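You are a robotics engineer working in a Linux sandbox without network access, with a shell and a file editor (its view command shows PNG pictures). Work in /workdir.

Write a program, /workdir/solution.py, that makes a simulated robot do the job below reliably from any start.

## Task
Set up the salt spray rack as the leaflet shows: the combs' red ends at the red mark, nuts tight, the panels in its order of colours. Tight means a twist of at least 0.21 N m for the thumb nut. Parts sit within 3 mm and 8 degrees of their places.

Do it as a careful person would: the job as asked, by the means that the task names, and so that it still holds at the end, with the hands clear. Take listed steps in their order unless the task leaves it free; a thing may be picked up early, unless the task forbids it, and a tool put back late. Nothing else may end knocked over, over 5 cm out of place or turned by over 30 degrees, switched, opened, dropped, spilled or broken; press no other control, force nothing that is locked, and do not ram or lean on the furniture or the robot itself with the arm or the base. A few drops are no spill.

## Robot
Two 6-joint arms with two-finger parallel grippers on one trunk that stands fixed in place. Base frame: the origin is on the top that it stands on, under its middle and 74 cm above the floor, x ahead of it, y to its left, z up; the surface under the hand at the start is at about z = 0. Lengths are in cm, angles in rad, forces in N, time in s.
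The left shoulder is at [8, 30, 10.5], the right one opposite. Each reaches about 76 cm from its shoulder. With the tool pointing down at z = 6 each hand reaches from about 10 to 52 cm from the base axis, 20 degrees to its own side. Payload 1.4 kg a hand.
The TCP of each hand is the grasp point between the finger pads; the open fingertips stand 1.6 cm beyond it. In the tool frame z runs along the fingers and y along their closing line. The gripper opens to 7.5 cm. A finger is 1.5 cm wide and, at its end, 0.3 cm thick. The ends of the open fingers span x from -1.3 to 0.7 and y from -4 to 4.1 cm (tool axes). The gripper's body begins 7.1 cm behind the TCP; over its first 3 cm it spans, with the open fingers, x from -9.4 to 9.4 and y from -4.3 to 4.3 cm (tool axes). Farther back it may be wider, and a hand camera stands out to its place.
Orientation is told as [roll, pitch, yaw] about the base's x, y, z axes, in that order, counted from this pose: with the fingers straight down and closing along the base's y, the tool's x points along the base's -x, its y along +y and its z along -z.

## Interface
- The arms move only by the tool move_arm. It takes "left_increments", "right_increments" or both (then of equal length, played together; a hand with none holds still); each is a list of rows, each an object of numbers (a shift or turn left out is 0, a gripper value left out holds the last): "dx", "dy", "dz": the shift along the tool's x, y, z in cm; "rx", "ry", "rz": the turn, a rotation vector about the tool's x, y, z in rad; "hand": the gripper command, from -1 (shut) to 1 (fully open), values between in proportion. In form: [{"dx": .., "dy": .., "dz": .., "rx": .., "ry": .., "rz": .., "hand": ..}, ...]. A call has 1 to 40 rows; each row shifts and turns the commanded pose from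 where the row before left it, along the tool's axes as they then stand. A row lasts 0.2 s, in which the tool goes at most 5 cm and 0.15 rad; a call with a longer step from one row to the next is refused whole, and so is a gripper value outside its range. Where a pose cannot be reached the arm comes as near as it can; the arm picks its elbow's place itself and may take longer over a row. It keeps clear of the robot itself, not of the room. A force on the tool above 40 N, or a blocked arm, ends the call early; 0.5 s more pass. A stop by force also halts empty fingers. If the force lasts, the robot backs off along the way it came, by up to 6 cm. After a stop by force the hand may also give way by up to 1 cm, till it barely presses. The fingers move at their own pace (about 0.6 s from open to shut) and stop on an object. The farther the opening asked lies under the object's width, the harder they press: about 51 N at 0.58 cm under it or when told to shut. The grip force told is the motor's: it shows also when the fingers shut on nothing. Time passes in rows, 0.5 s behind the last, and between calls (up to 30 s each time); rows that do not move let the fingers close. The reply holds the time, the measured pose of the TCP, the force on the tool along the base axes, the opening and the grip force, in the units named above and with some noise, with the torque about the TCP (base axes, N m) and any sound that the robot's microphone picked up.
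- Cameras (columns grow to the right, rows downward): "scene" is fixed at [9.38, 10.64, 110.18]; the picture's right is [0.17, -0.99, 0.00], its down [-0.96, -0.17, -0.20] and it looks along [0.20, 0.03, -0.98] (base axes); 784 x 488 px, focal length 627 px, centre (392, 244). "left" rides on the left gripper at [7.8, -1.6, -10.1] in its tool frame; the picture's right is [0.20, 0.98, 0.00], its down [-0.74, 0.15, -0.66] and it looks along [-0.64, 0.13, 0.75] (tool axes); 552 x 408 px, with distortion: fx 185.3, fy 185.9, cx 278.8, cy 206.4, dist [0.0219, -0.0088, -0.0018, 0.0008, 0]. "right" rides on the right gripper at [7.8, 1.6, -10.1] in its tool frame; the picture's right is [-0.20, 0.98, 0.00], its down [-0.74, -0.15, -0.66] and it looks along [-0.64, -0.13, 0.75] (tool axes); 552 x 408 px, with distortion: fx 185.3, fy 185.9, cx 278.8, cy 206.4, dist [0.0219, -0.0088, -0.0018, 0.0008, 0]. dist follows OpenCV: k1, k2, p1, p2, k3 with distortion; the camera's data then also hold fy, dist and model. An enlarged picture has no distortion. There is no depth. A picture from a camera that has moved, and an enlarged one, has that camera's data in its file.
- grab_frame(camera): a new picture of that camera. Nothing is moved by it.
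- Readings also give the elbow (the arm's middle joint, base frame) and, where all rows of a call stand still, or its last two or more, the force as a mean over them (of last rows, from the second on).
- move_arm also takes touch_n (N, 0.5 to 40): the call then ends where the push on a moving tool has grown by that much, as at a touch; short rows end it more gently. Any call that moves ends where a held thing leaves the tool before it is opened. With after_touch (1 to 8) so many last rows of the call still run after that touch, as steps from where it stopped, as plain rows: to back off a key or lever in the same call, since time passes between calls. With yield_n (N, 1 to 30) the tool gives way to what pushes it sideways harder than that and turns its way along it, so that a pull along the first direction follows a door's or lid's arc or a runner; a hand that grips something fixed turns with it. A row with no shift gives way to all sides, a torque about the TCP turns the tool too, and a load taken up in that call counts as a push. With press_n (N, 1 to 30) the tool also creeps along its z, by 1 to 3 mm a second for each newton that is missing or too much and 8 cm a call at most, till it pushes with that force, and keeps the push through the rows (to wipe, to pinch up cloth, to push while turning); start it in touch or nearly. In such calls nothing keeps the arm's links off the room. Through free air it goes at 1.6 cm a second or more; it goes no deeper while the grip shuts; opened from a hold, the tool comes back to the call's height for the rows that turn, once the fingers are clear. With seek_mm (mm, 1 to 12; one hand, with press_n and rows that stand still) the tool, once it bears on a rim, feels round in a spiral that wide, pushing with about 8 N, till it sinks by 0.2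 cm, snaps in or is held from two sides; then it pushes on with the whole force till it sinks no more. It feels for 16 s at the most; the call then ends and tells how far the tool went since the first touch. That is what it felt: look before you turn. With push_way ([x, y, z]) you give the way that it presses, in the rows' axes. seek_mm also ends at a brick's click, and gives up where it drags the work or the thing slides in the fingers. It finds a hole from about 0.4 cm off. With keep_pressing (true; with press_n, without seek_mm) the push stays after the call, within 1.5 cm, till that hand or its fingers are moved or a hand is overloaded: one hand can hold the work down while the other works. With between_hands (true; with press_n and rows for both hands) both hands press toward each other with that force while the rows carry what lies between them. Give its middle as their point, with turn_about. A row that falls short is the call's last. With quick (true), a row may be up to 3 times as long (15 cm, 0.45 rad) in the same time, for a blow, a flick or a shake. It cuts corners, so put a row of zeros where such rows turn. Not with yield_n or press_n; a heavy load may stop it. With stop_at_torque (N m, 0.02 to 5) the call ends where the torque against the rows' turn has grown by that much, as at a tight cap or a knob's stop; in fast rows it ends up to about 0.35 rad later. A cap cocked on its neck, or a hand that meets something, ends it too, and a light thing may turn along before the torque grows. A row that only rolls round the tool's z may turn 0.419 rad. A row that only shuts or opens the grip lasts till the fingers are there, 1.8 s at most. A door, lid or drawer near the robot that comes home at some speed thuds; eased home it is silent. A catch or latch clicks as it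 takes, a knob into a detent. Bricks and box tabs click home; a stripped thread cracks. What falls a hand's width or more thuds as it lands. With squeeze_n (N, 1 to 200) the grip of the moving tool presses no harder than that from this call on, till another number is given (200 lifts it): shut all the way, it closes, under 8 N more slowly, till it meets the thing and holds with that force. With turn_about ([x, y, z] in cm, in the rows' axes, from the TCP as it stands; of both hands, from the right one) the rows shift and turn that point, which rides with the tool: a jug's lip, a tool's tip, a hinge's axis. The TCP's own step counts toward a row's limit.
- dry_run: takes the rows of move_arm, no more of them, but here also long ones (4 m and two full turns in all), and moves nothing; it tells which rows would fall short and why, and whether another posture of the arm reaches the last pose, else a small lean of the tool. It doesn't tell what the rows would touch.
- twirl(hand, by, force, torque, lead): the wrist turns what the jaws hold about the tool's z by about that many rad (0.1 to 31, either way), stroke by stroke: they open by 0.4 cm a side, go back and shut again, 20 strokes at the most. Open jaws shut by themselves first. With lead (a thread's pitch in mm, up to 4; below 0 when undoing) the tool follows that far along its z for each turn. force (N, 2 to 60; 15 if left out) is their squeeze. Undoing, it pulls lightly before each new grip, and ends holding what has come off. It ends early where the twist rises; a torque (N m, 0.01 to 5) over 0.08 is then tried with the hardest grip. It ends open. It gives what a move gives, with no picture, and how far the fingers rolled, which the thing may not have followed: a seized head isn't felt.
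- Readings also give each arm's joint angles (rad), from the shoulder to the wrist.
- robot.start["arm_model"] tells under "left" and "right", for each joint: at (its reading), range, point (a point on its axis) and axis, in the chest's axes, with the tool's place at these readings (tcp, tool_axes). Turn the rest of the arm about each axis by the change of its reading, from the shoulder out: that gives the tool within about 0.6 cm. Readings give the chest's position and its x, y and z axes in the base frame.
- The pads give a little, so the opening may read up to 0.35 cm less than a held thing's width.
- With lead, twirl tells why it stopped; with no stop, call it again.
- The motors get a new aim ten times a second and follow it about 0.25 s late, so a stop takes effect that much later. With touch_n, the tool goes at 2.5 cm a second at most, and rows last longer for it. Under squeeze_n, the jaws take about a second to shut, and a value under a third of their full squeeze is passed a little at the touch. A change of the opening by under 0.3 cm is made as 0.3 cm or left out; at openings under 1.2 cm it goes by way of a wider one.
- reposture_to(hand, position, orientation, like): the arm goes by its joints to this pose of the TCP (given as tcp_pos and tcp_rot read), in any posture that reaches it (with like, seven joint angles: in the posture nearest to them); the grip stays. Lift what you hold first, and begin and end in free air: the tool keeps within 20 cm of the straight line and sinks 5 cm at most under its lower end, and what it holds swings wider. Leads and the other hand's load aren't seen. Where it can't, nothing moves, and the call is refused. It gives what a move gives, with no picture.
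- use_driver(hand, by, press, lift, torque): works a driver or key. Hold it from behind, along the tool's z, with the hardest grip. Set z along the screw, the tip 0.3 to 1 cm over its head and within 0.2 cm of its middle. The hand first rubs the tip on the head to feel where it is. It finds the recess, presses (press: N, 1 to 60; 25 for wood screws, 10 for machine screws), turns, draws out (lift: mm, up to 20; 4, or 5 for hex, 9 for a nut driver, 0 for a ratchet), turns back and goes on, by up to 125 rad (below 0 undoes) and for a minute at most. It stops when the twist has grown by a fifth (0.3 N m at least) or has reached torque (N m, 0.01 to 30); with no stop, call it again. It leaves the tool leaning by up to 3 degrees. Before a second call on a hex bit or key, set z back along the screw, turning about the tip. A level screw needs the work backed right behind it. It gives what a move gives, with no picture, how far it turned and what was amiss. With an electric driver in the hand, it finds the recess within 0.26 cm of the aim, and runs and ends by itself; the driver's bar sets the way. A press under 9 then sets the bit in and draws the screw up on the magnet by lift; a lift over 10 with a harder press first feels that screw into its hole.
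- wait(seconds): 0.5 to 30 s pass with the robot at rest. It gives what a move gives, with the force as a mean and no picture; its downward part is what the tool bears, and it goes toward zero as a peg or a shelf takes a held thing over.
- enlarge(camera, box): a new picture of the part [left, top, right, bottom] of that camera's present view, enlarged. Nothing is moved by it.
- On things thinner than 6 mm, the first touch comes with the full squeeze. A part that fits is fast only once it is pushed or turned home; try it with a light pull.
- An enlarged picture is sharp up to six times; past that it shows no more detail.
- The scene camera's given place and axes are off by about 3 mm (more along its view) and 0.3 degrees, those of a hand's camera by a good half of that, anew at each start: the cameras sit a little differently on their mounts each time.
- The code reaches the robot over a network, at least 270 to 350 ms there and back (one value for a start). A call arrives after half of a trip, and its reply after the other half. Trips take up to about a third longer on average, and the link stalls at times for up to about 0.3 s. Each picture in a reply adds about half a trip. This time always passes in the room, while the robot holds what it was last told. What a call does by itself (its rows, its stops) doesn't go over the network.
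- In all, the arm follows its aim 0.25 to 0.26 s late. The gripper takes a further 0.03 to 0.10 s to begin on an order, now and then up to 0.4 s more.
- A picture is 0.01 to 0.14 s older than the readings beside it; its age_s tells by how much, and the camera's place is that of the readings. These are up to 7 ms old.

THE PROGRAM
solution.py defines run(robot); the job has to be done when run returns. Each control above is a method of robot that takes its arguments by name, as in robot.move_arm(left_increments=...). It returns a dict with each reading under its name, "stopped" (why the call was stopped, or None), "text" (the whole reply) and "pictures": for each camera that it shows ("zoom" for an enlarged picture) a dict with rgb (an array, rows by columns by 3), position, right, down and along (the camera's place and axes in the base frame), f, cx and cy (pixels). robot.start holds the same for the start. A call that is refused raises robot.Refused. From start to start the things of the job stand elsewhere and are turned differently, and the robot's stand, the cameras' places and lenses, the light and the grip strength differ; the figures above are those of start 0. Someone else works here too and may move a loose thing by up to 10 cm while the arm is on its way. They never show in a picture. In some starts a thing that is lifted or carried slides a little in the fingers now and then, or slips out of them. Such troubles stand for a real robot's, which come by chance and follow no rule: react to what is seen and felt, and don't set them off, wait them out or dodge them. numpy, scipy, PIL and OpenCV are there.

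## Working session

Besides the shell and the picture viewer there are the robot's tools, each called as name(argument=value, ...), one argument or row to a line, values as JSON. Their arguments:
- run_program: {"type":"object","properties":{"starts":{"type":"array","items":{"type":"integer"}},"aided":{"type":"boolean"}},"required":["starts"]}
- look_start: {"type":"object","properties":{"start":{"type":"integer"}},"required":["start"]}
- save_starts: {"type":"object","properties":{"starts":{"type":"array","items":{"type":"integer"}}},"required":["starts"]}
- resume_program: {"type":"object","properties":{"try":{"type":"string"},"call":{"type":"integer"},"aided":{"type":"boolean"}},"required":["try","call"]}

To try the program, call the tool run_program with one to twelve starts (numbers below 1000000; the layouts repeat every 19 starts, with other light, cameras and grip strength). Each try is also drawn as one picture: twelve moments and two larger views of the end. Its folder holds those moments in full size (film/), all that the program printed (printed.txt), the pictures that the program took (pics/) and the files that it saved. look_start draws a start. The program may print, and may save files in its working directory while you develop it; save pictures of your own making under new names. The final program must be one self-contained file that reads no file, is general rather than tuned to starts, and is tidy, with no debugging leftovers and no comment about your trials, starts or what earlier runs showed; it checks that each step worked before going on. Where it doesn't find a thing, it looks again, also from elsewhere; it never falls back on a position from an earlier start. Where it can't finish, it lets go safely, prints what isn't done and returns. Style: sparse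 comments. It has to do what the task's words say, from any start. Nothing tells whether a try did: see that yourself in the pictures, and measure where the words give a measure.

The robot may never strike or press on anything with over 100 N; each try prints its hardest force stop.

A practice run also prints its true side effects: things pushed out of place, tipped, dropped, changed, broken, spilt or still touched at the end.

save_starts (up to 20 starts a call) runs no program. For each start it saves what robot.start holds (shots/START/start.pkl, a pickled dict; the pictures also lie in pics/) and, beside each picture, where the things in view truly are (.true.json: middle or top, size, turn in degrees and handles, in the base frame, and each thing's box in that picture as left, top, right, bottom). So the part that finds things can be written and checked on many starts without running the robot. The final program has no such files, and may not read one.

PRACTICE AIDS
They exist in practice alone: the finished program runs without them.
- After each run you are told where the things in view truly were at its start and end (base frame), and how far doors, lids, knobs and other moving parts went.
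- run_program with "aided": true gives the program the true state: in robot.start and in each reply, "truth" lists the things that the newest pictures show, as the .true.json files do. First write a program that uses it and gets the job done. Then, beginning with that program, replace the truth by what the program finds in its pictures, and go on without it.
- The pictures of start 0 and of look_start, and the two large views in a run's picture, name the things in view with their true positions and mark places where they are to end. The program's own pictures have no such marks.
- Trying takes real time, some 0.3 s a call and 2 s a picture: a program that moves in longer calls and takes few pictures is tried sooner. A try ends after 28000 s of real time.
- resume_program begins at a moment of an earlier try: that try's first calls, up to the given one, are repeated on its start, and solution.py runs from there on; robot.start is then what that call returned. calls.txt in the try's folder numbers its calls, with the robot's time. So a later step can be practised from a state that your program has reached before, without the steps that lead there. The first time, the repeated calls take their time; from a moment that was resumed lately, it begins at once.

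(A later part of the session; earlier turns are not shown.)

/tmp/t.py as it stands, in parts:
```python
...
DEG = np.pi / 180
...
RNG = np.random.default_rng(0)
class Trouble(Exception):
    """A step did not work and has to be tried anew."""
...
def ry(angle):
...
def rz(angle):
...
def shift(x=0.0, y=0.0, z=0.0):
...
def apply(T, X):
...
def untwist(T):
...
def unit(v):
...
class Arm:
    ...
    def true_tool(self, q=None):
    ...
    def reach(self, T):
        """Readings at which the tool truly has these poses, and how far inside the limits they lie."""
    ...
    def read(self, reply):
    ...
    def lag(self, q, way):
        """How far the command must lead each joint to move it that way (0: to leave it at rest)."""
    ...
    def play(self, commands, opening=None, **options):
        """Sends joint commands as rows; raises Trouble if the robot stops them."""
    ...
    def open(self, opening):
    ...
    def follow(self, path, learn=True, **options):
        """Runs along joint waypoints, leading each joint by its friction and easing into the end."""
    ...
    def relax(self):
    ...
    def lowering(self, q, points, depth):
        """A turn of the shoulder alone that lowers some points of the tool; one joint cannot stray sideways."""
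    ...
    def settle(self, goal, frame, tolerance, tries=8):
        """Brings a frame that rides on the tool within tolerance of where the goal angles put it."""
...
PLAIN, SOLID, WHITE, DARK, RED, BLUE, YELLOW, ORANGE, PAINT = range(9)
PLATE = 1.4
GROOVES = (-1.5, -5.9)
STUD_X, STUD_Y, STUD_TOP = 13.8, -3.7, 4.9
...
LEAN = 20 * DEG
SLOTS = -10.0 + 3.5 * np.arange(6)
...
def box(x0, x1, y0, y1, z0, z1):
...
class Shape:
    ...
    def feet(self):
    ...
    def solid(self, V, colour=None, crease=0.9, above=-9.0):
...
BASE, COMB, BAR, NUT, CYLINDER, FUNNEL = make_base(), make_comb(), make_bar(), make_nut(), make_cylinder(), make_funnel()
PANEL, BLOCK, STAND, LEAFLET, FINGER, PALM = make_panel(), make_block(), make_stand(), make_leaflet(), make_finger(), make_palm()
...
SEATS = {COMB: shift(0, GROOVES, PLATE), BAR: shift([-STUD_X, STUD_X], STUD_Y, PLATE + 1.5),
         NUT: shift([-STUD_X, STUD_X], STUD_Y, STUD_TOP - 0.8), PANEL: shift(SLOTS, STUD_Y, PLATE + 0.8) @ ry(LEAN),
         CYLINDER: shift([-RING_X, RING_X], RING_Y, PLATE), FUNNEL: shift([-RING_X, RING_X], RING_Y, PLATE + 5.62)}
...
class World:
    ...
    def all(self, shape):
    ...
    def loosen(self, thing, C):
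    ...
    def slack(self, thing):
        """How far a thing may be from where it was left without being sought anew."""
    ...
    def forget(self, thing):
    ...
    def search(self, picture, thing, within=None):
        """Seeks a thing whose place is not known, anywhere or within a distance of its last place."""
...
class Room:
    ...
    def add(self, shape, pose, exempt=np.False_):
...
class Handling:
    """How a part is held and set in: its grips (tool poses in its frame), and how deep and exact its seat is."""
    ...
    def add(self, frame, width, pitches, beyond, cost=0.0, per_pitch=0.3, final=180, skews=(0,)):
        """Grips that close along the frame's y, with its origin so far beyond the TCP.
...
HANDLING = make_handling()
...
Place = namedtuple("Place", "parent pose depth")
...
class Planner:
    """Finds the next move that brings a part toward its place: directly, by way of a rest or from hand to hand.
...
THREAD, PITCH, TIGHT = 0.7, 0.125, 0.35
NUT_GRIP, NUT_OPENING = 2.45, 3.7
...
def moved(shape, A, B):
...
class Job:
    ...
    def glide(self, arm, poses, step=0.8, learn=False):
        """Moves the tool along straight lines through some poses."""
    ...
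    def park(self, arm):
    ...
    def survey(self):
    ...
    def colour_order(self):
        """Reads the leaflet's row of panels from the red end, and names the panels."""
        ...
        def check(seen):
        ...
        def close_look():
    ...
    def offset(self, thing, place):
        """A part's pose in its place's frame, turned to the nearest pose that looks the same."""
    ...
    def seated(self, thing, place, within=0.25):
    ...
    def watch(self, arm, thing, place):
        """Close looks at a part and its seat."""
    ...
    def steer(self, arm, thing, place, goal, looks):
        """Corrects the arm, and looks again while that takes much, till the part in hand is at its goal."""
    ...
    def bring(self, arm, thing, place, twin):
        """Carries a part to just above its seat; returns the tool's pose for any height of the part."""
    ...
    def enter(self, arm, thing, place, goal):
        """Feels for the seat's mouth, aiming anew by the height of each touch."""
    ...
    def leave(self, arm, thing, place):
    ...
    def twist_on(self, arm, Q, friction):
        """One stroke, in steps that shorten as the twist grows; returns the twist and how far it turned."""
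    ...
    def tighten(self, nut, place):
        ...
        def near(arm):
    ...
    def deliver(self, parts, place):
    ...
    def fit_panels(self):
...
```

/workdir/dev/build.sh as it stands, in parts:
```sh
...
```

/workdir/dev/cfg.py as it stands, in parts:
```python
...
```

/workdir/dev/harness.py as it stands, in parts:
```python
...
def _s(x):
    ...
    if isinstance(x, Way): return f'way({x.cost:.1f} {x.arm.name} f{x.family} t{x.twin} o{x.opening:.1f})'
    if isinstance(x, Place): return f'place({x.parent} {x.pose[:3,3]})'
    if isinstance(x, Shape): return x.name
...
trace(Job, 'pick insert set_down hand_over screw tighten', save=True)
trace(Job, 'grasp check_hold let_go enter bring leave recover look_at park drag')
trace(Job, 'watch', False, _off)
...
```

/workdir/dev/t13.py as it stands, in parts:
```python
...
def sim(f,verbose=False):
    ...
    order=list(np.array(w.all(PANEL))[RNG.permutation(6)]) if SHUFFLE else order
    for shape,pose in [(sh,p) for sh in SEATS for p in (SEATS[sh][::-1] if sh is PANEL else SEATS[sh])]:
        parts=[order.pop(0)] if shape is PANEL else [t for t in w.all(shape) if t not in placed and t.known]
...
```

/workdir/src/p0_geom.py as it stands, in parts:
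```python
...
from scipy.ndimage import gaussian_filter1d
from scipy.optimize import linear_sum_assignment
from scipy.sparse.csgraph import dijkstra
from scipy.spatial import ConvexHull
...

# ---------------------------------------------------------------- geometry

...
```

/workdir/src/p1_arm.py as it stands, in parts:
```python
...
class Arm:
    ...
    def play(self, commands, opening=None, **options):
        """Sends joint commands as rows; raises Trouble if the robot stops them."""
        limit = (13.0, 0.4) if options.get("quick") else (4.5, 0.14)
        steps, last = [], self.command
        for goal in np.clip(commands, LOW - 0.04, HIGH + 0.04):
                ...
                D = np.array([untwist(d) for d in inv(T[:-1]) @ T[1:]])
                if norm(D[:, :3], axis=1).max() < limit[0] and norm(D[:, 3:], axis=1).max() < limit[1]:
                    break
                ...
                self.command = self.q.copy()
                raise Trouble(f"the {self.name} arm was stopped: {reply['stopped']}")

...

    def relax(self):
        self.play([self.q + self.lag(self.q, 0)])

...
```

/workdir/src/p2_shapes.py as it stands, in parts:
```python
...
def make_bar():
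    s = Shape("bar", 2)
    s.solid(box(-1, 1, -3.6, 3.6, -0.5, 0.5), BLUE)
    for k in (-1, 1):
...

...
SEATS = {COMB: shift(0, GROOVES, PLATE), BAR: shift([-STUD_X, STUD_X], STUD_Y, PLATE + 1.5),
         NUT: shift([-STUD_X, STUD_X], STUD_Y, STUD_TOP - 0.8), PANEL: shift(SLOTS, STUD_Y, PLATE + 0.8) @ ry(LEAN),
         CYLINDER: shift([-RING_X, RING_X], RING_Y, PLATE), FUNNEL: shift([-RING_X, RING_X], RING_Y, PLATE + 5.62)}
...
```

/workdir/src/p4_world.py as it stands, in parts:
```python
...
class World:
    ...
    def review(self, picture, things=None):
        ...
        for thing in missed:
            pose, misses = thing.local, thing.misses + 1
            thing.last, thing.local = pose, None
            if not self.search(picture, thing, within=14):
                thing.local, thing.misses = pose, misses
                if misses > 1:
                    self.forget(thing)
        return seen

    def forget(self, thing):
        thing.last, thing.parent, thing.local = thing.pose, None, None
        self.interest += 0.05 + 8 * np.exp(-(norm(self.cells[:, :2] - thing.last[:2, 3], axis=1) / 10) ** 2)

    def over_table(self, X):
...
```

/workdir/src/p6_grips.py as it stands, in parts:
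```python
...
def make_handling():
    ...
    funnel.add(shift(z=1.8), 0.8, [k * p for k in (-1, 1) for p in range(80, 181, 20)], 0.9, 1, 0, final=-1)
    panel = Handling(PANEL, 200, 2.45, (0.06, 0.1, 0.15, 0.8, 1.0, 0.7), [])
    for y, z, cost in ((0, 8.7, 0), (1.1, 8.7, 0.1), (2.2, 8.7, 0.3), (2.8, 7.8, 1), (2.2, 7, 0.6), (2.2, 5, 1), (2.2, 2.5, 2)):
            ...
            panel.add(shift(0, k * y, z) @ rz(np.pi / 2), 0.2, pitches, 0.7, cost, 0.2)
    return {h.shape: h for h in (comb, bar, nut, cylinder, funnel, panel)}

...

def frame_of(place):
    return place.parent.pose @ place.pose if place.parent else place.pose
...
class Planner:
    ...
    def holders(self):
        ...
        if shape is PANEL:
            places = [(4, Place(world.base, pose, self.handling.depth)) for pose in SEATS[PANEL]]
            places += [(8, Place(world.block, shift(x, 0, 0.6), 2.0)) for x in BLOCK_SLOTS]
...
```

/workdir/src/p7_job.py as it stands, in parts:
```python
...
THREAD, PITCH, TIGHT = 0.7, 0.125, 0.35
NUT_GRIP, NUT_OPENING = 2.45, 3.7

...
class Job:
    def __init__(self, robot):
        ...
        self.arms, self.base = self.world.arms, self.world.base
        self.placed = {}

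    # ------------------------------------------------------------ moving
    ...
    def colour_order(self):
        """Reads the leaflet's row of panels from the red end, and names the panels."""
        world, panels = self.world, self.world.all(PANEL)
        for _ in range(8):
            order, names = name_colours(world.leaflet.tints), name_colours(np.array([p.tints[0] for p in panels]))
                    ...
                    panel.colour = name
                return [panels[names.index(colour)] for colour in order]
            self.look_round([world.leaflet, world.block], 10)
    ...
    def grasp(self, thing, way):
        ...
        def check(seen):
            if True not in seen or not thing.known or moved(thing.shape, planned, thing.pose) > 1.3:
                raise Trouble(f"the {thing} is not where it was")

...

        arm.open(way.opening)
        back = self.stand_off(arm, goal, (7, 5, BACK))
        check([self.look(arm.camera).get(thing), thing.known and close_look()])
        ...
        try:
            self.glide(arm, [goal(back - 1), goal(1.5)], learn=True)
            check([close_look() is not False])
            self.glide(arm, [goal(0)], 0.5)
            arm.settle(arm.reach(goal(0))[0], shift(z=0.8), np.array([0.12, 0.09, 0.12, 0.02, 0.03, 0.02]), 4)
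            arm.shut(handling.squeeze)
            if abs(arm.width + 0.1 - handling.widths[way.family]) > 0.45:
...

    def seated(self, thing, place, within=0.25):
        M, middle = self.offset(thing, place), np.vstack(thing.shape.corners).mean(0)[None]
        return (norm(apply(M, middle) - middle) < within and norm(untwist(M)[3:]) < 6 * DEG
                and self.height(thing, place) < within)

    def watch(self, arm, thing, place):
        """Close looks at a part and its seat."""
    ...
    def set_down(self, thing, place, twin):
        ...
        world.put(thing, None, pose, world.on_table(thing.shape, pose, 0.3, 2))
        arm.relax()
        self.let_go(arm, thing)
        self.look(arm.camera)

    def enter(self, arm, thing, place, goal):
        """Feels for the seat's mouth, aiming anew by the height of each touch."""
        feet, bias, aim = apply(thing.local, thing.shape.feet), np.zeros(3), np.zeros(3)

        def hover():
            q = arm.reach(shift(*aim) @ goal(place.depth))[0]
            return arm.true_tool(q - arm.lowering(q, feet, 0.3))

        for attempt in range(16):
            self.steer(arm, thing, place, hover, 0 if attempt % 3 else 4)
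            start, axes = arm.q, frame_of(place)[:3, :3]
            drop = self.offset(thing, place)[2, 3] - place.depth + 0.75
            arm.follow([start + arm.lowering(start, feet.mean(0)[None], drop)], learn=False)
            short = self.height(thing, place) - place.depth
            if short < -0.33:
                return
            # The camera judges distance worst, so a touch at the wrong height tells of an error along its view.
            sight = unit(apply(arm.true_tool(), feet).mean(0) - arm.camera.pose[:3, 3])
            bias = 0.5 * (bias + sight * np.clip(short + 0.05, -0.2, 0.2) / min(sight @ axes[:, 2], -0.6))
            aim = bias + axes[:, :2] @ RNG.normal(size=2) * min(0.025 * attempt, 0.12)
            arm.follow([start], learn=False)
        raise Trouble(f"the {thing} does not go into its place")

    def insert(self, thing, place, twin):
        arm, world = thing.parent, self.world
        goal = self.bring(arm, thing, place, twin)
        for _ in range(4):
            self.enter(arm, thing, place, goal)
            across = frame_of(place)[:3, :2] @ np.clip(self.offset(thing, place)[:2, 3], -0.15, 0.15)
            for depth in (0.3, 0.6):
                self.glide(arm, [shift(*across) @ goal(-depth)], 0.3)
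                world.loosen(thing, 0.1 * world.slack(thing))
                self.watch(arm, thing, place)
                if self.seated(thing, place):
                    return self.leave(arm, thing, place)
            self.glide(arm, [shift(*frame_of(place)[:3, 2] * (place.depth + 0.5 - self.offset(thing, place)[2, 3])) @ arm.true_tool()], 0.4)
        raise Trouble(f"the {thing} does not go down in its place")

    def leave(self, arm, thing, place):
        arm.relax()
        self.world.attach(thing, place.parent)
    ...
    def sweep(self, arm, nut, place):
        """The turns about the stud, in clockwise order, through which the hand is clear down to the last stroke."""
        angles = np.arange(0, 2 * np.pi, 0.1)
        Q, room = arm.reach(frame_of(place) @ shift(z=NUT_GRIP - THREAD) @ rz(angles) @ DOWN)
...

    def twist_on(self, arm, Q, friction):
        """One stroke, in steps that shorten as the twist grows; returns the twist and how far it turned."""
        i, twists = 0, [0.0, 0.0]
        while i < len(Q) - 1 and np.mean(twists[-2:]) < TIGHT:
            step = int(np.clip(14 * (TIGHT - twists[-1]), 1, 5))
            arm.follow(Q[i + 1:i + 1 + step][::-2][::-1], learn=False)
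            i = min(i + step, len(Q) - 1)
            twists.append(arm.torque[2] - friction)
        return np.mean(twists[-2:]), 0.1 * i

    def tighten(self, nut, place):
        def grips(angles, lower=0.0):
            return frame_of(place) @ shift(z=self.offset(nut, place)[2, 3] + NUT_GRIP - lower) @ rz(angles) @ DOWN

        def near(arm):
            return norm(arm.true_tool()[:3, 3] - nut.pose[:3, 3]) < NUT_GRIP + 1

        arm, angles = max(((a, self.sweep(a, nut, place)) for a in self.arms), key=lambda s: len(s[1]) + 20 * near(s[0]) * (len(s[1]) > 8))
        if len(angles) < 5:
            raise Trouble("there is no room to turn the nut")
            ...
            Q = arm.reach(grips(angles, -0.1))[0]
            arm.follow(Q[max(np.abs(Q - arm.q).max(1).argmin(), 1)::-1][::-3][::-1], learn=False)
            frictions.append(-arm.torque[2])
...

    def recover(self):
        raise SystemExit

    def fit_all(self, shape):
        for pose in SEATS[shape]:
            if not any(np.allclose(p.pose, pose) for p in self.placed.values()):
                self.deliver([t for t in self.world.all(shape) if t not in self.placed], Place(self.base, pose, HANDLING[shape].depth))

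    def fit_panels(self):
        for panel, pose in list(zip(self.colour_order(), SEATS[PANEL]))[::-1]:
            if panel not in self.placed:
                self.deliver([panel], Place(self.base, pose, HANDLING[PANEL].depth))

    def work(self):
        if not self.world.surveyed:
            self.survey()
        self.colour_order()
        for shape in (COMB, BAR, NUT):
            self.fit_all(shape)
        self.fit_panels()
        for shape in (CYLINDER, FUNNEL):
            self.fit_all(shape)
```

```bash
cd /workdir; cat > /tmp/ed.py <<'E'
def sub(p, a, b, n=1):
    p='/workdir/src/'+[f for f in __import__('os').listdir('/workdir/src') if f.startswith(p)][0]
    s=open(p).read()
    assert s.count(a)>=1, ('missing', a[:60])
    assert n==0 or s.count(a)==n, ('count', s.count(a), a[:60])
    open(p,'w').write(s.replace(a,b))
def between(p, a, b, new):
    p='/workdir/src/'+[f for f in __import__('os').listdir('/workdir/src') if f.startswith(p)][0]
    s=open(p).read()
    i=s.index(a); j=s.index(b,i+1) if b else len(s)
    open(p,'w').write(s[:i]+new+s[j:])
E
cp /tmp/ed.py dev/ed.py; cd dev; python - <<'E'
from ed import *
sub('p0','from scipy.optimize import linear_sum_assignment\n','')
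sub('p0','''# ---------------------------------------------------------------- geometry''','''class Stopped(Trouble):
    """The robot ended a move early."""


# ---------------------------------------------------------------- geometry''')
sub('p1','raises Trouble if the robot stops them','raises Stopped if the robot ends them early')
sub('p1','''raise Trouble(f"the {self.name} arm was stopped''','''raise Stopped(f"the {self.name} arm was stopped''')
sub('p1','''        limit = (13.0, 0.4) if options.get("quick") else (4.5, 0.14)
''','')
sub('p1','< limit[0] and norm(D[:, 3:], axis=1).max() < limit[1]:','< 4.5 and norm(D[:, 3:], axis=1).max() < 0.145:')
sub('p1','''    def relax(self):
        self.play([self.q + self.lag(self.q, 0)])''','''    def relax(self, opening=None):
        self.play([self.q + self.lag(self.q, 0)], opening)''')
sub('p2','s.solid(box(-1, 1, -3.6, 3.6, -0.5, 0.5), BLUE)','s.solid(box(-0.98, 0.98, -3.58, 3.58, -0.48, 0.48), BLUE)')
sub('p6','''    return {h.shape: h for h in (comb''','''    panel.add(shift(z=9), 7.0, range(-50, 51, 10), 0.7, 14, 0.2)
    return {h.shape: h for h in (comb''')
sub('p6','Handling(PANEL, 200, 2.45,','Handling(PANEL, 200, 2.55,')
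sub('p6','''def frame_of(place):''','''class Slot:
    """A panel's place, in line with the slots of both combs as these sit in their grooves."""

    def __init__(self, world, x):
        self.parent, self.depth, self.combs, self.x = world.base, HANDLING[PANEL].depth, world.all(COMB), x

    @property
    def pose(self):
        a, b = (np.clip(c.local[0, 3], -0.15, 0.15) for c in sorted(self.combs, key=lambda c: -c.local[1, 3]))
        return shift(self.x + (a + b) / 2, STUD_Y, PLATE + 0.8) @ rz((b - a) / (GROOVES[0] - GROOVES[1])) @ ry(LEAN)


def frame_of(place):''')
sub('p6','[(4, Place(world.base, pose, self.handling.depth)) for pose in SEATS[PANEL]]','[(4, Slot(world, x)) for x in SLOTS]')
sub('p2',''' PANEL: shift(SLOTS, STUD_Y, PLATE + 0.8) @ ry(LEAN),''','')

sub('p7','''            self.glide(arm, [goal(back - 1), goal(1.5)], learn=True)
            check([close_look() is not False])
            self.glide(arm, [goal(0)], 0.5)
            arm.settle(arm.reach(goal(0))[0], shift(z=0.8), np.array([0.12, 0.09, 0.12, 0.02, 0.03, 0.02]), 4)
''','''            tight = way.opening - handling.spans[way.family] < 1.5
            self.glide(arm, [goal(back - 0.7), goal(2.5 if tight else 1.5)], learn=True)
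            check([close_look() is not False])
            if tight:
                settle(2.5)
            self.glide(arm, [goal(0)], 0.5)
            if settle(0) > 4:
                raise Trouble(f"the fingers do not get round the {thing}")
''')
sub('p7','''        arm.open(way.opening)
        back = self.stand_off''','''        def settle(back):
            return arm.settle(arm.reach(goal(back))[0], shift(z=0.8), np.array([0.12, 0.09, 0.12, 0.02, 0.03, 0.02]), 4)

        arm.open(way.opening)
        back = self.stand_off''')
sub('p7','''            if True not in seen or not thing.known or moved(thing.shape, planned, thing.pose) > 1.3:
''','''            if True not in seen and thing.known and not isinstance(thing.parent, Arm):
                world.doubt(thing)
            if True not in seen or not thing.known or moved(thing.shape, planned, thing.pose) > 1.3:
''')
sub('p4','''            pose, misses = thing.local, thing.misses + 1
            thing.last, thing.local = pose, None
            if not self.search(picture, thing, within=14):
                thing.local, thing.misses = pose, misses
                if misses > 1:
                    self.forget(thing)
        return seen
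''','''            pose, misses = thing.local, thing.misses
            thing.last, thing.local = pose, None
            if not self.search(picture, thing, within=14):
                thing.local, thing.misses = pose, misses
                self.doubt(thing)
        return seen

    def doubt(self, thing):
        thing.misses += 1
        if thing.misses > 1:
            self.forget(thing)
''')
between('p7','    def seated(','    def watch(','''    def seated(self, thing, place, within=0.25):
        M = self.offset(thing, place)
        return (norm(M[:2, 3]) < within + (0 if thing.shape is PANEL else 0.15) and norm(untwist(M)[3:]) < 6 * DEG
                and abs(self.height(thing, place)) < within + 0.3 * (M[2, 3] < 0))

''')
between('p7','    def enter(','    def leave(','''    def enter(self, arm, thing, place, goal):
        """Feels for the seat's mouth, aiming anew by the place and the height of each touch."""
        feet, (bias, aim, lead) = apply(thing.local, thing.shape.feet), np.zeros((3, 3))

        def hover():
            q = arm.reach(shift(*(aim + lead)) @ goal(place.depth))[0]
            return arm.true_tool(q - arm.lowering(q, feet, 0.3))

        for attempt in range(12):
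            self.steer(arm, thing, place, hover, 0 if attempt % 3 else 4)
            start, axes = arm.q, frame_of(place)[:3, :3]
            drop = self.offset(thing, place)[2, 3] - place.depth + 0.75
            arm.follow([start + arm.lowering(start, feet.mean(0)[None], drop)], learn=False)
            short = self.height(thing, place) - place.depth
            if short < -0.17:
                return
            lead = np.clip(lead - 0.5 * axes[:, :2] @ (self.offset(thing, place)[:2, 3] - aim @ axes[:, :2]), -0.15, 0.15)
            # The camera judges distance worst, so a touch at the wrong height tells of an error along its view.
            sight = unit(apply(arm.true_tool(), feet).mean(0) - arm.camera.pose[:3, 3])
            bias = 0.5 * (bias + sight * np.clip(short, -0.1, 0.15) / min(sight @ axes[:, 2], -0.6))
            aim = bias + axes[:, :2] @ RNG.normal(size=2) * min(0.03 * attempt, 0.12)
            arm.follow([start], learn=False)
        raise Trouble(f"the {thing} does not go into its place")

    def push_home(self, arm, thing, place, goal):
        """Goes down step by step as long as the part follows; True if it ends in its seat."""
        free = [1, thing.shape is not PANEL]
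        across = shift(*frame_of(place)[:3, :2] @ (np.clip(self.offset(thing, place)[:2, 3], -0.1, 0.1) * free))
        for step in itertools.count(0.9, 0.4):
            height = self.offset(thing, place)[2, 3]
            self.glide(arm, [across @ goal(max(height - step, -0.3))], 0.3)
            if height - step < -0.3 or self.offset(thing, place)[2, 3] > height - 0.25:
                break
        for further in (0.7, 0):
            self.world.loosen(thing, 0.1 * self.world.slack(thing))
            self.watch(arm, thing, place)
            if self.seated(thing, place):
                return True
            if further:
                self.glide(arm, [across @ goal(max(self.offset(thing, place)[2, 3] - 1.2, -further))], 0.3)
        return False

    def insert(self, thing, place, twin):
        arm = thing.parent
        goal = self.bring(arm, thing, place, twin)
        try:
            for _ in range(3):
                self.enter(arm, thing, place, goal)
                if self.push_home(arm, thing, place, goal):
                    return self.leave(arm, thing, place)
                self.draw_out(arm, thing, place, 0.5)
            raise Trouble(f"the {thing} does not go down in its place")
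        except Trouble:
            if arm.held:
                self.draw_out(arm, thing, place, 1.2)
            raise

    def draw_out(self, arm, thing, place, clear):
        rise = place.depth + clear - self.offset(thing, place)[2, 3]
        self.glide(arm, [shift(*frame_of(place)[:3, 2] * rise) @ arm.true_tool()], 0.4)

''')
sub('p7','angles = np.arange(0, 2 * np.pi, 0.1)','angles = np.arange(0, 2 * np.pi, NUT_STEP)')
sub('p7','NUT_GRIP, NUT_OPENING = 2.45, 3.7','NUT_GRIP, NUT_OPENING, NUT_STEP = 2.45, 3.7, 0.13')
between('p7','    def twist_on(','    def tighten(','''    def twist_on(self, arm, Q, friction):
        """One stroke, in small steps from the first resistance on; returns the twist and how far it turned."""
        start = arm.q
        try:
            arm.follow(Q[1:], learn=False, stop_at_torque=0.15)
        except Stopped:
            if arm.width < 2:
                raise
        twists = [0.0, arm.torque[2] - friction]
        for q in Q[Q[:, 5] < arm.q[5] - 0.5 * NUT_STEP]:
            if np.mean(twists[-2:]) >= TIGHT:
                break
            arm.follow([q], learn=False)
            twists.append(arm.torque[2] - friction)
        return np.mean(twists[-2:]), start[5] - arm.q[5]

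''')
sub('p7','argmin(), 1)::-1][::-3][::-1], learn=False)','argmin(), 1)::-1], learn=False)')
sub('p7','''            arm.relax()
            arm.open(NUT_OPENING)
''','''            arm.relax(NUT_OPENING)
''')
sub('p7','len(s[1]) + 20 * near(s[0]) * (len(s[1]) > 8))','len(s[1]) + 15 * near(s[0]) * (len(s[1]) > 6))')
sub('p7','if len(angles) < 5:','if len(angles) < 4:')
between('p7','    def recover(','    def fit_all(','''    def recover(self):
        """Finds out what the hands still hold, and gets them clear."""
        for arm in self.arms:
            thing = arm.held
            if thing and (thing.parent is not arm or not self.holds(arm)):
                arm.held = None
                if thing.parent is arm:
                    self.world.forget(thing)

    def holds(self, arm):
        arm.play([arm.command])
        return arm.width > max(HANDLING[arm.held.shape].widths[arm.family] - 0.6, 0.04)

''')
between('p7','    def fit_panels(','    def work(','''    def fit_panels(self):
        """Fills the slots from the far end, but leaves for later a panel that is hard to get at."""
        while waiting := [(p, Slot(self.world, x)) for p, x in zip(self.colour_order(), SLOTS) if p not in self.placed]:
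            options = []
            for panel, slot in waiting[::-1]:
                plan = panel.known and self.base.known and Planner(self.world, panel, 0.2).plan(slot)
                options.append((plan[0] if plan else np.inf, panel, slot))
                if options[-1][0] < 6:
                    break
            _, panel, slot = min(options, key=first)
            self.deliver([panel], slot)

''')
sub('p7','''        world, panels = self.world, self.world.all(PANEL)
        for _ in range(8):''','''        world, panels = self.world, self.world.all(PANEL)
        for _ in range(8):''')
sub('p7','''                return [panels[names.index(colour)] for colour in order]''','''                self.order = [panels[names.index(colour)] for colour in order]
                return''')
sub('p7','zip(self.colour_order(), SLOTS)','zip(self.order, SLOTS)')
sub('p7','''        self.placed = {}
''','''        self.placed, self.order = {}, None
''')
sub('p7','''        self.colour_order()
        for shape''','''        if not self.order:
            self.colour_order()
        for shape''')
E
sed -i "s/if isinstance(x, Place): return/if isinstance(x, (Place, Slot)): return/; s/'grasp check_hold let_go enter bring leave recover look_at park drag'/'grasp check_hold let_go enter push_home draw_out bring leave recover look_at park drag'/" harness.py
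cat > e21.py <<'E'
STATE = None
try: exec(open('/workdir/dev/cfg.py').read())
except FileNotFoundError: pass
def run(robot):
    job = begin(robot, STATE)
    n = [0]
    rec = job.recover
    def recover():
        n[0] += 1
        if n[0] > 3: raise SystemExit
        Job.recover(job)
    Job.recover0 = Job.recover
    def recover(self):
        n[0] += 1
        if n[0] > 3: raise SystemExit
        Job.recover0(self)
    Job.recover = recover
    try:
        if not job.world.surveyed: job.survey()
        if not getattr(job, 'order', None): job.colour_order()
        job.fit_all(COMB)
        job.fit_panels()
        for shape in (CYLINDER, FUNNEL): job.fit_all(shape)
        for arm in job.arms: job.park(arm)
    except SystemExit: print('exit', _R.n)
    except Trouble as e: print('gave up', e, _R.n)
    save(f'st/job{_R.n}.pkl')
E
python - <<'E'
s=open('/workdir/dev/t13.py').read()
s=s.replace("for shape,pose in [(sh,p) for sh in SEATS for p in (SEATS[sh][::-1] if sh is PANEL else SEATS[sh])]:","SE=dict(SEATS); SE[PANEL]=shift(SLOTS, STUD_Y, PLATE + 0.8) @ ry(LEAN)\n    for shape,pose in [(sh,p) for sh in (COMB,BAR,NUT,PANEL,CYLINDER,FUNNEL) for p in (SE[sh][::-1] if sh is PANEL else SE[sh])]:")
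open('/workdir/dev/t13.py','w').write(s)
E
cat pk.py; ./build.sh e21.py; export OMP_NUM_THREADS=1 OPENBLAS_NUM_THREADS=1; python t13.py 0 13
```

```text
import pickle,io
def registry(ns):
    R={k:v for k,v in ns.items() if isinstance(v,(type,ns['Shape'])) and (not isinstance(v,type) or k in('Arm','Thing','World','Lens','Job','Place','Way','Picture','Shape','Cover'))}
    return R
def dump(obj,f,ns,robot=None):
    R={id(v):k for k,v in registry(ns).items()}
    if robot is not None: R[id(robot)]='robot'
    class P(pickle.Pickler):
        def persistent_id(s,o): return R.get(id(o))
        def reducer_override(s,o):
            if isinstance(o,tuple) and hasattr(o,'_fields'): return type(o),tuple(o)
            return NotImplemented
    with open(f,'wb') as h: P(h,protocol=4).dump(obj)
def load(f,ns,robot=None):
    R=registry(ns); R['robot']=robot
    class U(pickle.Unpickler):
        def persistent_load(s,k): return R[k]
    return U(open(f,'rb')).load()
0 2s L2 L3 L3 R3 L1 R1 L2 L2 L2 L2 L1 L1 L0 R1 L1 R1
13 3s R1 R2 R2 R2 R1 R0 pan:R16e pan:R9>baR0 pan:L11>blR3 R1 pan:L10>blR1 R4 R1 R1 R1 R1
```

```bash
cd /workdir/dev; sed -i "s/'Shape','Cover'/'Shape','Cover','Slot'/" pk.py; sed -i '/rec = job.recover/,/Job.recover(job)/d' e21.py; cat e21.py | head -20; ./build.sh e21.py
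```

```text
STATE = None
try: exec(open('/workdir/dev/cfg.py').read())
except FileNotFoundError: pass
def run(robot):
    job = begin(robot, STATE)
    n = [0]
    Job.recover0 = Job.recover
    def recover(self):
        n[0] += 1
        if n[0] > 3: raise SystemExit
        Job.recover0(self)
    Job.recover = recover
    try:
        if not job.world.surveyed: job.survey()
        if not getattr(job, 'order', None): job.colour_order()
        job.fit_all(COMB)
        job.fit_panels()
        for shape in (CYLINDER, FUNNEL): job.fit_all(shape)
        for arm in job.arms: job.park(arm)
    except SystemExit: print('exit', _R.n)
```

run_program(
  starts=[0,4,9,10,13,16],
)

```text
start 0: the program ran to its end; ended at 530 s after 326 calls; force stops 0; side effects: fog panel5 is still touched; picture: runs/027_start0/film.png
truly, at the start (base frame, cm): rack base middle [27.7, 18.2, 2.5], turned -94.0 degrees; slotted comb middle [46.6, 37.8, 1.6], turned -103.0 degrees; clamp bar middle [34.9, -20.7, 0.5], turned 171.0 degrees; slotted comb middle [43.9, -2.0, 1.6], turned -90.0 degrees; clamp bar middle [6.5, -9.2, 0.5], turned 108.0 degrees; silver test panel middle [21.2, 47.1, 5.6], turned -61.0 degrees; red test panel middle [15.3, 57.6, 5.6], turned -61.0 degrees; gold test panel middle [25.1, 40.2, 5.6], turned -61.0 degrees; blue test panel middle [17.3, 54.1, 5.6], turned -61.0 degrees; black test panel middle [23.0, 43.9, 5.6], turned -61.0 degrees; green test panel middle [19.2, 50.6, 5.6], turned -61.0 degrees; fog cylinder middle [16.8, -8.6, 5.0], turned 79.0 degrees; fog funnel middle [37.3, -7.1, 4.7], turned 45.0 degrees; fog cylinder middle [25.6, -15.8, 5.0], turned 75.0 degrees; fog funnel middle [31.6, -30.7, 3.9], turned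 -169.0 degrees; thumb nut middle [23.7, -4.1, 0.8], turned -50.0 degrees
truly, at the end (base frame, cm): rack base middle [27.7, 18.2, 2.5], turned -94.0 degrees; slotted comb middle [26.2, 18.3, 3.0], turned -94.0 degrees; clamp bar middle [34.9, -20.7, 0.5], turned 171.0 degrees; slotted comb middle [21.9, 18.6, 3.0], turned -94.0 degrees; clamp bar middle [6.5, -9.2, 0.5], turned 108.0 degrees; silver test panel middle [21.2, 47.1, 5.6], turned -61.0 degrees; red test panel middle [15.3, 57.6, 5.6], turned -61.0 degrees; gold test panel middle [25.1, 40.2, 5.6], turned -61.0 degrees; blue test panel middle [17.3, 54.1, 5.6], turned -61.0 degrees; black test panel middle [23.0, 43.9, 5.6], turned -61.0 degrees; green test panel middle [22.6, 7.6, 10.4], turned -94.0 degrees; fog cylinder middle [16.8, -8.6, 5.0], turned 79.0 degrees; fog funnel middle [37.3, -7.1, 4.7], turned 45.0 degrees; fog cylinder middle [25.6, -15.8, 5.0], turned 75.0 degrees; fog funnel middle [31.6, -30.7, 3.9], turned -169.0 degrees; thumb nut middle [23.7, -4.1, 0.8], turned -50.0 degrees
trying anew: the green panel does not go down in its place
trying anew: the green panel does not go down in its place
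trying anew: the green panel does not go down in its place
trying anew: the green panel does not go down in its place
exit 326

start 4: the program ran to its end; ended at 993 s after 555 calls; force stops 0; side effects: none; picture: runs/027_start4/film.png
truly, at the start (base frame, cm): rack base middle [31.1, 21.8, 2.5], turned -89.0 degrees; slotted comb middle [45.7, 44.0, 1.6], turned -79.0 degrees; clamp bar middle [27.8, -31.6, 0.5], turned 45.0 degrees; slotted comb middle [43.5, 7.3, 1.6], turned -89.0 degrees; clamp bar middle [34.7, -7.8, 0.5], turned 92.0 degrees; silver test panel middle [27.9, 53.1, 5.6], turned -70.0 degrees; red test panel middle [23.8, 64.4, 5.6], turned -70.0 degrees; gold test panel middle [30.7, 45.6, 5.6], turned -70.0 degrees; blue test panel middle [25.2, 60.6, 5.6], turned -70.0 degrees; black test panel middle [29.2, 49.6, 5.6], turned -70.0 degrees; green test panel middle [26.6, 56.8, 5.6], turned -70.0 degrees; fog cylinder middle [33.9, -0.2, 5.0], turned 18.0 degrees; fog funnel middle [21.9, -0.8, 3.9], turned -82.0 degrees; fog cylinder middle [54.3, -4.4, 5.0], turned 124.0 degrees; fog funnel middle [43.5, -19.7, 3.9], turned -154.0 degrees; thumb nut middle [13.8, -1.6, 0.8], turned 7.0 degrees
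truly, at the end (base frame, cm): rack base middle [31.1, 21.8, 2.5], turned -89.0 degrees; slotted comb middle [29.6, 21.8, 3.0], turned -89.0 degrees; clamp bar middle [27.8, -31.6, 0.5], turned 45.0 degrees; slotted comb middle [25.2, 21.7, 3.0], turned -89.0 degrees; clamp bar middle [34.7, -7.8, 0.5], turned 92.0 degrees; silver test panel middle [27.1, 29.8, 6.9], turned -89.0 degrees; red test panel middle [27.4, 26.3, 6.9], turned -89.0 degrees; gold test panel middle [27.5, 22.8, 6.9], turned -89.0 degrees; blue test panel middle [27.7, 19.3, 6.9], turned -89.0 degrees; black test panel middle [27.1, 15.8, 6.9], turned -89.0 degrees; green test panel middle [27.5, 12.3, 6.9], turned -89.0 degrees; fog cylinder middle [36.0, 29.5, 6.4], turned 79.0 degrees; fog funnel middle [21.9, -0.8, 3.9], turned -82.0 degrees; fog cylinder middle [36.7, 14.0, 6.7], turned 159.0 degrees; fog funnel middle [43.5, -19.7, 3.9], turned -154.0 degrees; thumb nut middle [13.8, -1.6, 0.8], turned 7.0 degrees
trying anew: the cylinder is not seen in its place
trying anew: the base or a cylinder is not found
trying anew: the base or a cylinder is not found
trying anew: the base or a cylinder is not found
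exit 555

start 9: the program ran to its end; ended at 915 s after 584 calls; force stops 0; side effects: fog panel1 is still touched; picture: runs/027_start9/film.png
truly, at the start (base frame, cm): rack base middle [24.8, 32.4, 2.5], turned -92.0 degrees; slotted comb middle [40.7, 47.7, 1.6], turned -91.0 degrees; clamp bar middle [24.1, 3.0, 0.5], turned 94.0 degrees; slotted comb middle [36.9, 10.8, 1.6], turned -91.0 degrees; clamp bar middle [1.6, 15.7, 0.5], turned -75.0 degrees; silver test panel middle [27.2, 61.6, 5.6], turned -83.0 degrees; red test panel middle [25.8, 73.5, 5.6], turned -83.0 degrees; gold test panel middle [28.1, 53.6, 5.6], turned -83.0 degrees; blue test panel middle [26.3, 69.5, 5.6], turned -83.0 degrees; black test panel middle [27.6, 57.9, 5.6], turned -83.0 degrees; green test panel middle [26.8, 65.5, 5.6], turned -83.0 degrees; fog cylinder middle [48.0, -1.9, 5.0], turned 171.0 degrees; fog funnel middle [18.1, -19.5, 3.9], turned -11.0 degrees; fog cylinder middle [39.5, -21.6, 5.0], turned -32.0 degrees; thumb nut middle [12.1, 2.1, 0.8], turned 42.0 degrees; thumb nut middle [22.8, -7.2, 0.8], turned 32.0 degrees
truly, at the end (base frame, cm): rack base middle [24.8, 32.4, 2.5], turned -92.0 degrees; slotted comb middle [23.2, 32.5, 3.0], turned -92.0 degrees; clamp bar middle [24.1, 3.0, 0.5], turned 94.0 degrees; slotted comb middle [18.8, 32.7, 3.0], turned -92.0 degrees; clamp bar middle [1.6, 15.7, 0.5], turned -75.0 degrees; silver test panel middle [27.2, 61.9, 5.6], turned -83.0 degrees; red test panel middle [22.6, 40.0, 9.6], turned 89.0 degrees; gold test panel middle [20.9, 33.7, 6.9], turned -92.0 degrees; blue test panel middle [20.8, 30.2, 6.9], turned -92.0 degrees; black test panel middle [20.6, 26.7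, 6.9], turned -92.0 degrees; green test panel middle [20.6, 23.2, 6.9], turned -92.0 degrees; fog cylinder middle [48.0, -1.9, 5.0], turned 171.0 degrees; fog funnel middle [18.1, -19.5, 3.9], turned -11.0 degrees; fog cylinder middle [39.5, -21.6, 5.0], turned -32.0 degrees; fog funnel middle [28.7, 6.9, 3.9], turned 134.0 degrees; thumb nut middle [12.1, 2.1, 0.8], turned 42.0 degrees
trying anew: the red panel does not go down in its place
trying anew: the red panel does not go down in its place
trying anew: the red panel does not go down in its place
trying anew: the red panel does not go down in its place
exit 584

start 10: the program ran to its end; ended at 321 s after 178 calls; force stops 0; side effects: none; picture: runs/027_start10/film.png
truly, at the start (base frame, cm): rack base middle [30.9, -10.6, 2.5], turned -91.0 degrees; slotted comb middle [47.4, -1.1, 1.6], turned -91.0 degrees; clamp bar middle [24.1, -50.0, 0.5], turned -3.0 degrees; slotted comb middle [43.4, -21.7, 1.6], turned -87.0 degrees; clamp bar middle [45.1, -48.6, 0.5], turned 67.0 degrees; silver test panel middle [26.1, 19.5, 5.6], turned -73.0 degrees; red test panel middle [22.5, 31.0, 5.6], turned -73.0 degrees; gold test panel middle [28.5, 11.9, 5.6], turned -73.0 degrees; blue test panel middle [23.7, 27.2, 5.6], turned -73.0 degrees; black test panel middle [27.2, 16.0, 5.6], turned -73.0 degrees; green test panel middle [24.9, 23.3, 5.6], turned -73.0 degrees; fog cylinder middle [14.8, 2.9, 5.0], turned 15.0 degrees; fog funnel middle [22.7, -34.9, 3.9], turned -150.0 degrees; fog cylinder middle [14.2, -59.6, 5.0], turned 164.0 degrees; fog funnel middle [35.5, -58.2, 3.9], turned 49.0 degrees; thumb nut middle [17.2, -44.9, 0.8], turned -37.0 degrees
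truly, at the end (base frame, cm): rack base middle [30.9, -10.6, 2.5], turned -91.0 degrees; slotted comb middle [25.0, -10.6, 3.0], turned -91.0 degrees; clamp bar middle [24.1, -50.0, 0.5], turned -3.0 degrees; slotted comb middle [29.3, -10.7, 3.0], turned -91.0 degrees; clamp bar middle [45.1, -48.6, 0.5], turned 67.0 degrees; silver test panel middle [26.1, 19.5, 5.6], turned -73.0 degrees; red test panel middle [22.5, 31.0, 5.6], turned -73.0 degrees; gold test panel middle [28.5, 11.9, 5.6], turned -73.0 degrees; blue test panel middle [23.7, 27.2, 5.6], turned -73.0 degrees; black test panel middle [27.2, 16.0, 5.6], turned -73.0 degrees; green test panel middle [24.8, 23.8, 5.6], turned -73.0 degrees; fog cylinder middle [14.8, 2.9, 5.0], turned 15.0 degrees; fog funnel middle [22.7, -34.9, 3.9], turned -150.0 degrees; fog cylinder middle [14.2, -59.6, 5.0], turned 164.0 degrees; fog funnel middle [35.4, -60.0, 1.7], turned 22.0 degrees; thumb nut middle [17.2, -44.9, 0.8], turned -37.0 degrees
trying anew: the fingers do not get round the green panel
trying anew: the fingers do not get round the green panel
trying anew: the fingers do not get round the green panel
trying anew: the green panel is not where it was
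exit 178

start 13: the program ran to its end; ended at 525 s after 340 calls; force stops 0; side effects: fog panel0 is still touched; picture: runs/027_start13/film.png
truly, at the start (base frame, cm): rack base middle [32.1, -20.1, 2.5], turned -88.0 degrees; slotted comb middle [43.9, -1.8, 1.6], turned -88.0 degrees; clamp bar middle [39.0, -44.4, 0.5], turned 99.0 degrees; slotted comb middle [46.2, -35.5, 1.6], turned -88.0 degrees; clamp bar middle [18.6, -25.9, 0.5], turned -178.0 degrees; silver test panel middle [20.0, 10.6, 5.6], turned -108.0 degrees; red test panel middle [23.7, 22.0, 5.6], turned -108.0 degrees; gold test panel middle [17.6, 2.9, 5.6], turned -108.0 degrees; blue test panel middle [22.5, 18.2, 5.6], turned -108.0 degrees; black test panel middle [18.9, 7.1, 5.6], turned -108.0 degrees; green test panel middle [21.3, 14.4, 5.6], turned -108.0 degrees; fog cylinder middle [45.3, -62.9, 5.0], turned 73.0 degrees; fog funnel middle [28.5, -47.6, 3.9], turned 165.0 degrees; fog cylinder middle [17.4, -67.9, 5.0], turned 136.0 degrees; fog funnel middle [16.2, -52.4, 3.9], turned -94.0 degrees; thumb nut middle [9.8, -52.6, 0.8], turned 91.0 degrees
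truly, at the end (base frame, cm): rack base middle [32.1, -20.1, 2.5], turned -88.0 degrees; slotted comb middle [26.2, -20.2, 3.0], turned -88.0 degrees; clamp bar middle [39.0, -44.4, 0.5], turned 99.0 degrees; slotted comb middle [30.6, -20.1, 3.0], turned -88.0 degrees; clamp bar middle [18.6, -25.9, 0.5], turned -178.0 degrees; silver test panel middle [27.9, -13.3, 9.5], turned 92.0 degrees; red test panel middle [23.7, 22.0, 5.6], turned -108.0 degrees; gold test panel middle [28.5, -19.0, 6.9], turned -88.0 degrees; blue test panel middle [22.5, 18.2, 5.6], turned -108.0 degrees; black test panel middle [18.9, 7.1, 5.6], turned -108.0 degrees; green test panel middle [21.3, 14.4, 5.6], turned -108.0 degrees; fog cylinder middle [45.3, -62.9, 5.0], turned 73.0 degrees; fog funnel middle [28.5, -47.6, 3.9], turned 165.0 degrees; fog cylinder middle [17.4, -67.9, 5.0], turned 136.0 degrees; fog funnel middle [16.2, -52.4, 3.9], turned -94.0 degrees; thumb nut middle [9.8, -52.6, 0.8], turned 91.0 degrees
trying anew: the silver panel does not go down in its place
trying anew: the silver panel does not go down in its place
trying anew: the silver panel does not go down in its place
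trying anew: the silver panel does not go down in its place
exit 340

start 16: the program ran to its end; ended at 783 s after 498 calls; force stops 0; side effects: fog panel1 is still touched; picture: runs/027_start16/film.png
truly, at the start (base frame, cm): rack base middle [20.2, -2.9, 2.5], turned 86.0 degrees; slotted comb middle [46.4, 18.8, 1.6], turned -101.0 degrees; clamp bar middle [33.2, -26.8, 0.5], turned 30.0 degrees; slotted comb middle [49.5, -30.0, 1.6], turned 87.0 degrees; clamp bar middle [41.6, -39.6, 0.5], turned 27.0 degrees; silver test panel middle [34.7, 28.3, 5.6], turned -89.0 degrees; red test panel middle [34.5, 40.3, 5.6], turned -89.0 degrees; gold test panel middle [34.8, 20.3, 5.6], turned -89.0 degrees; blue test panel middle [34.6, 36.3, 5.6], turned -89.0 degrees; black test panel middle [34.7, 24.7, 5.6], turned -89.0 degrees; green test panel middle [34.6, 32.3, 5.6], turned -89.0 degrees; fog cylinder middle [36.1, -5.5, 5.0], turned -102.0 degrees; fog funnel middle [30.6, -52.7, 3.9], turned -52.0 degrees; fog cylinder middle [34.8, -15.3, 5.0], turned -108.0 degrees; fog funnel middle [24.4, -27.8, 3.9], turned 161.0 degrees; thumb nut middle [26.8, -44.0, 0.8], turned -38.0 degrees
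truly, at the end (base frame, cm): rack base middle [20.2, -2.9, 2.5], turned 86.0 degrees; slotted comb middle [21.7, -3.1, 3.0], turned 86.0 degrees; clamp bar middle [33.2, -26.8, 0.5], turned 30.0 degrees; slotted comb middle [26.1, -3.4, 3.0], turned 86.0 degrees; clamp bar middle [41.6, -39.6, 0.5], turned 27.0 degrees; silver test panel middle [34.7, 28.3, 5.6], turned -89.0 degrees; red test panel middle [24.0, -6.4, 10.3], turned -93.0 degrees; gold test panel middle [24.0, -4.4, 6.9], turned -94.0 degrees; blue test panel middle [24.2, -0.9, 6.9], turned -94.0 degrees; black test panel middle [24.3, 2.6, 6.9], turned -94.0 degrees; green test panel middle [24.7, 6.1, 6.9], turned -94.0 degrees; fog cylinder middle [36.1, -5.5, 5.0], turned -102.0 degrees; fog funnel middle [30.6, -52.7, 3.9], turned -52.0 degrees; fog cylinder middle [34.8, -15.3, 5.0], turned -108.0 degrees; fog funnel middle [24.4, -27.8, 3.9], turned 161.0 degrees; thumb nut middle [26.8, -44.0, 0.8], turned -38.0 degrees
trying anew: the red panel does not go down in its place
trying anew: the red panel does not go down in its place
trying anew: the red panel does not go down in its place
trying anew: the red panel does not go down in its place
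exit 498
```

```bash
cd /workdir/runs; grep -E -A60 "deliver\* \[green" 027_start0/log.txt | cut -c1-190 | head -64
```

```text
 118   194s  deliver* [green panel16] place(base [ 7.53 -3.7   2.2 ])
 118   194s   plan green panel16 [2.61 way(0.5 left f150 t0 o2.2) [place(base [ 7.53 -3.7   2.2 ]) [0. 0. 0.]]]
 118   194s   pick* green panel16 way(0.5 left f150 t0 o2.2)
 118   194s    park right
 118   194s    grasp green panel16 way(0.5 left f150 t0 o2.2)
 119   198s     open 2.20 -> 2.16
 120   205s     travel left [18.37 49.72 16.33] [ 61. -19.  22. -26. -12. -29.]
 121   205s     look left  {leaflet0:True base1:True block2:True red panel14:True blue panel15:True green panel16:True silver panel17:True black panel18:True gold panel19:True}
 122   205s     look left zoom {green panel16:True}
 123   209s     glide left [20.34 50.88 11.41] [ 58. -16.  31. -39.  -9. -26.]
 124   209s     look left zoom {green panel16:True}
 125   212s     glide left [20.85 51.17  9.98] [ 57. -15.  33. -42.  -9. -25.]
 125   212s     settle 0.74
 126   214s     shut 200 -> 0.15
 127   216s    glide left [20.88 50.93 13.6 ] [ 57. -15.  25. -34.  -9. -25.]
 127   216s    check_hold left
 128   216s   plan green panel16 [2.16 way(0.0 left f150 t0 o0.0) [place(base [ 7.53 -3.7   2.2 ]) [0. 0. 0.]]]
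 128   216s   insert* green panel16 place(base [ 7.53 -3.7   2.2 ]) [0. 0. 0.]
 128   216s    bring left green panel16 place(base [ 7.53 -3.7   2.2 ]) [0. 0. 0.]
 128   216s     park right
 129   224s     travel left [24.73  6.1  14.4 ] [-63.  12.  -3.  -9.  30.  56.]
 130   224s     look left  {leaflet0:True base1:True funnel3:True comb7:True comb8:True nut9:True bar12:True stand13:True green panel16:True gold panel19:True}
 131   224s     look left zoom {base1:True comb7:True comb8:True green panel16:True}
 131   224s      = watch True [ 0.45 -0.13  3.54] [ 0.37 -0.67  0.02] sd [0.02 0.04 0.08] [0.28 0.11 0.11]
 132   228s     glide left [24.85  6.31 14.  ] [-62.  12.  -2.  -9.  30.  56.]
 132   228s    enter left green panel16 place(base [ 7.53 -3.7   2.2 ]) .
 133   228s     look left zoom {base1:True comb7:True comb8:True green panel16:True}
 133   228s      = watch True [ 0.38 -0.17  3.05] [ 0.1  -0.22 -0.33] sd [0.02 0.04 0.07] [0.25 0.1  0.1 ]
 139   238s     settle 0.84
 140   238s     look left zoom {base1:True comb7:True comb8:True green panel16:True}
 140   238s      = watch True [-0.12  0.16  2.76] [ 0.49 -0.09  0.32] sd [0.02 0.03 0.07] [0.24 0.1  0.1 ]
 143   243s     settle 0.91
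 144   245s      touch -0.74 [ 0.06 -0.15  1.75] [-1.    1.95 -0.37] aim [0. 0. 0.]
 144   245s    push_home left green panel16 place(base [ 7.53 -3.7   2.2 ]) .
 145   247s     glide left [24.82  7.18 11.68] [-62.  11.   5. -14.  31.  55.]
 146   249s     glide left [24.82  7.55 11.05] [-61.  10.   8. -17.  31.  55.]
 147   249s     look left zoom {base1:True comb7:True comb8:True green panel16:True}
 147   249s      = watch True [-0.02 -0.29 -0.1 ] [-0.02  0.15 -0.65] sd [0.03 0.04 0.07] [0.31 0.14 0.15]
 148   252s     glide left [24.72  7.58 11.  ] [-61.  10.   8. -17.  31.  55.]
 149   252s     look left zoom {base1:True comb7:True comb8:True green panel16:True}
 149   252s      = watch True [-0.05 -0.28 -0.13] [-0.41  0.24 -0.58] sd [0.03 0.05 0.07] [0.32 0.14 0.14]
 149   252s    draw_out left green panel16 place(base [ 7.53 -3.7   2.2 ]) 0.50
 150   256s     glide left [24.67  6.48 13.84] [-63.  12.  -1. -10.  31.  56.]
 150   256s    enter left green panel16 place(base [ 7.53 -3.7   2.2 ]) .
 151   256s     look left zoom {base1:True comb7:True comb8:True green panel16:True}
 151   256s      = watch True [-0.01 -0.18  2.82] [-0.47  0.21 -0.07] sd [0.02 0.04 0.07] [0.27 0.12 0.12]
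 153   260s     settle 0.88
 154   261s      touch -0.72 [ 0.02 -0.2   1.76] [-1.1   1.97 -0.33] aim [0. 0. 0.]
 154   261s    push_home left green panel16 place(base [ 7.53 -3.7   2.2 ]) .
 155   263s     glide left [24.84  7.19 11.73] [-62.  11.   5. -14.  31.  55.]
 156   266s     glide left [24.81  7.56 11.06] [-62.  10.   8. -17.  31.  55.]
 157   266s     look left zoom {base1:True comb7:True comb8:True green panel16:True}
 157   266s      = watch True [-0.05 -0.38 -0.14] [-0.32  0.28 -0.61] sd [0.03 0.04 0.07] [0.31 0.14 0.15]
 158   268s     glide left [24.61  7.66 11.05] [-62.   9.   9. -18.  31.  55.]
 159   268s     look left zoom {base1:True comb7:True comb8:True green panel16:True}
 159   268s      = watch True [-0.07 -0.37 -0.15] [-0.16 -0.18 -0.52] sd [0.03 0.04 0.07] [0.31 0.14 0.15]
 159   268s    draw_out left green panel16 place(base [ 7.53 -3.7   2.2 ]) 0.50
 160   272s     glide left [24.42  6.34 13.94] [-63.  12.  -1. -10.  31.  56.]
 160   272s    enter left green panel16 place(base [ 7.53 -3.7   2.2 ]) .
 161   272s     look left zoom {base1:True comb7:True comb8:True green panel16:True}
 161   272s      = watch True [ 0.17 -0.31  2.94] [-0.24 -0.31 -0.18] sd [0.02 0.04 0.07] [0.26 0.11 0.12]
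```

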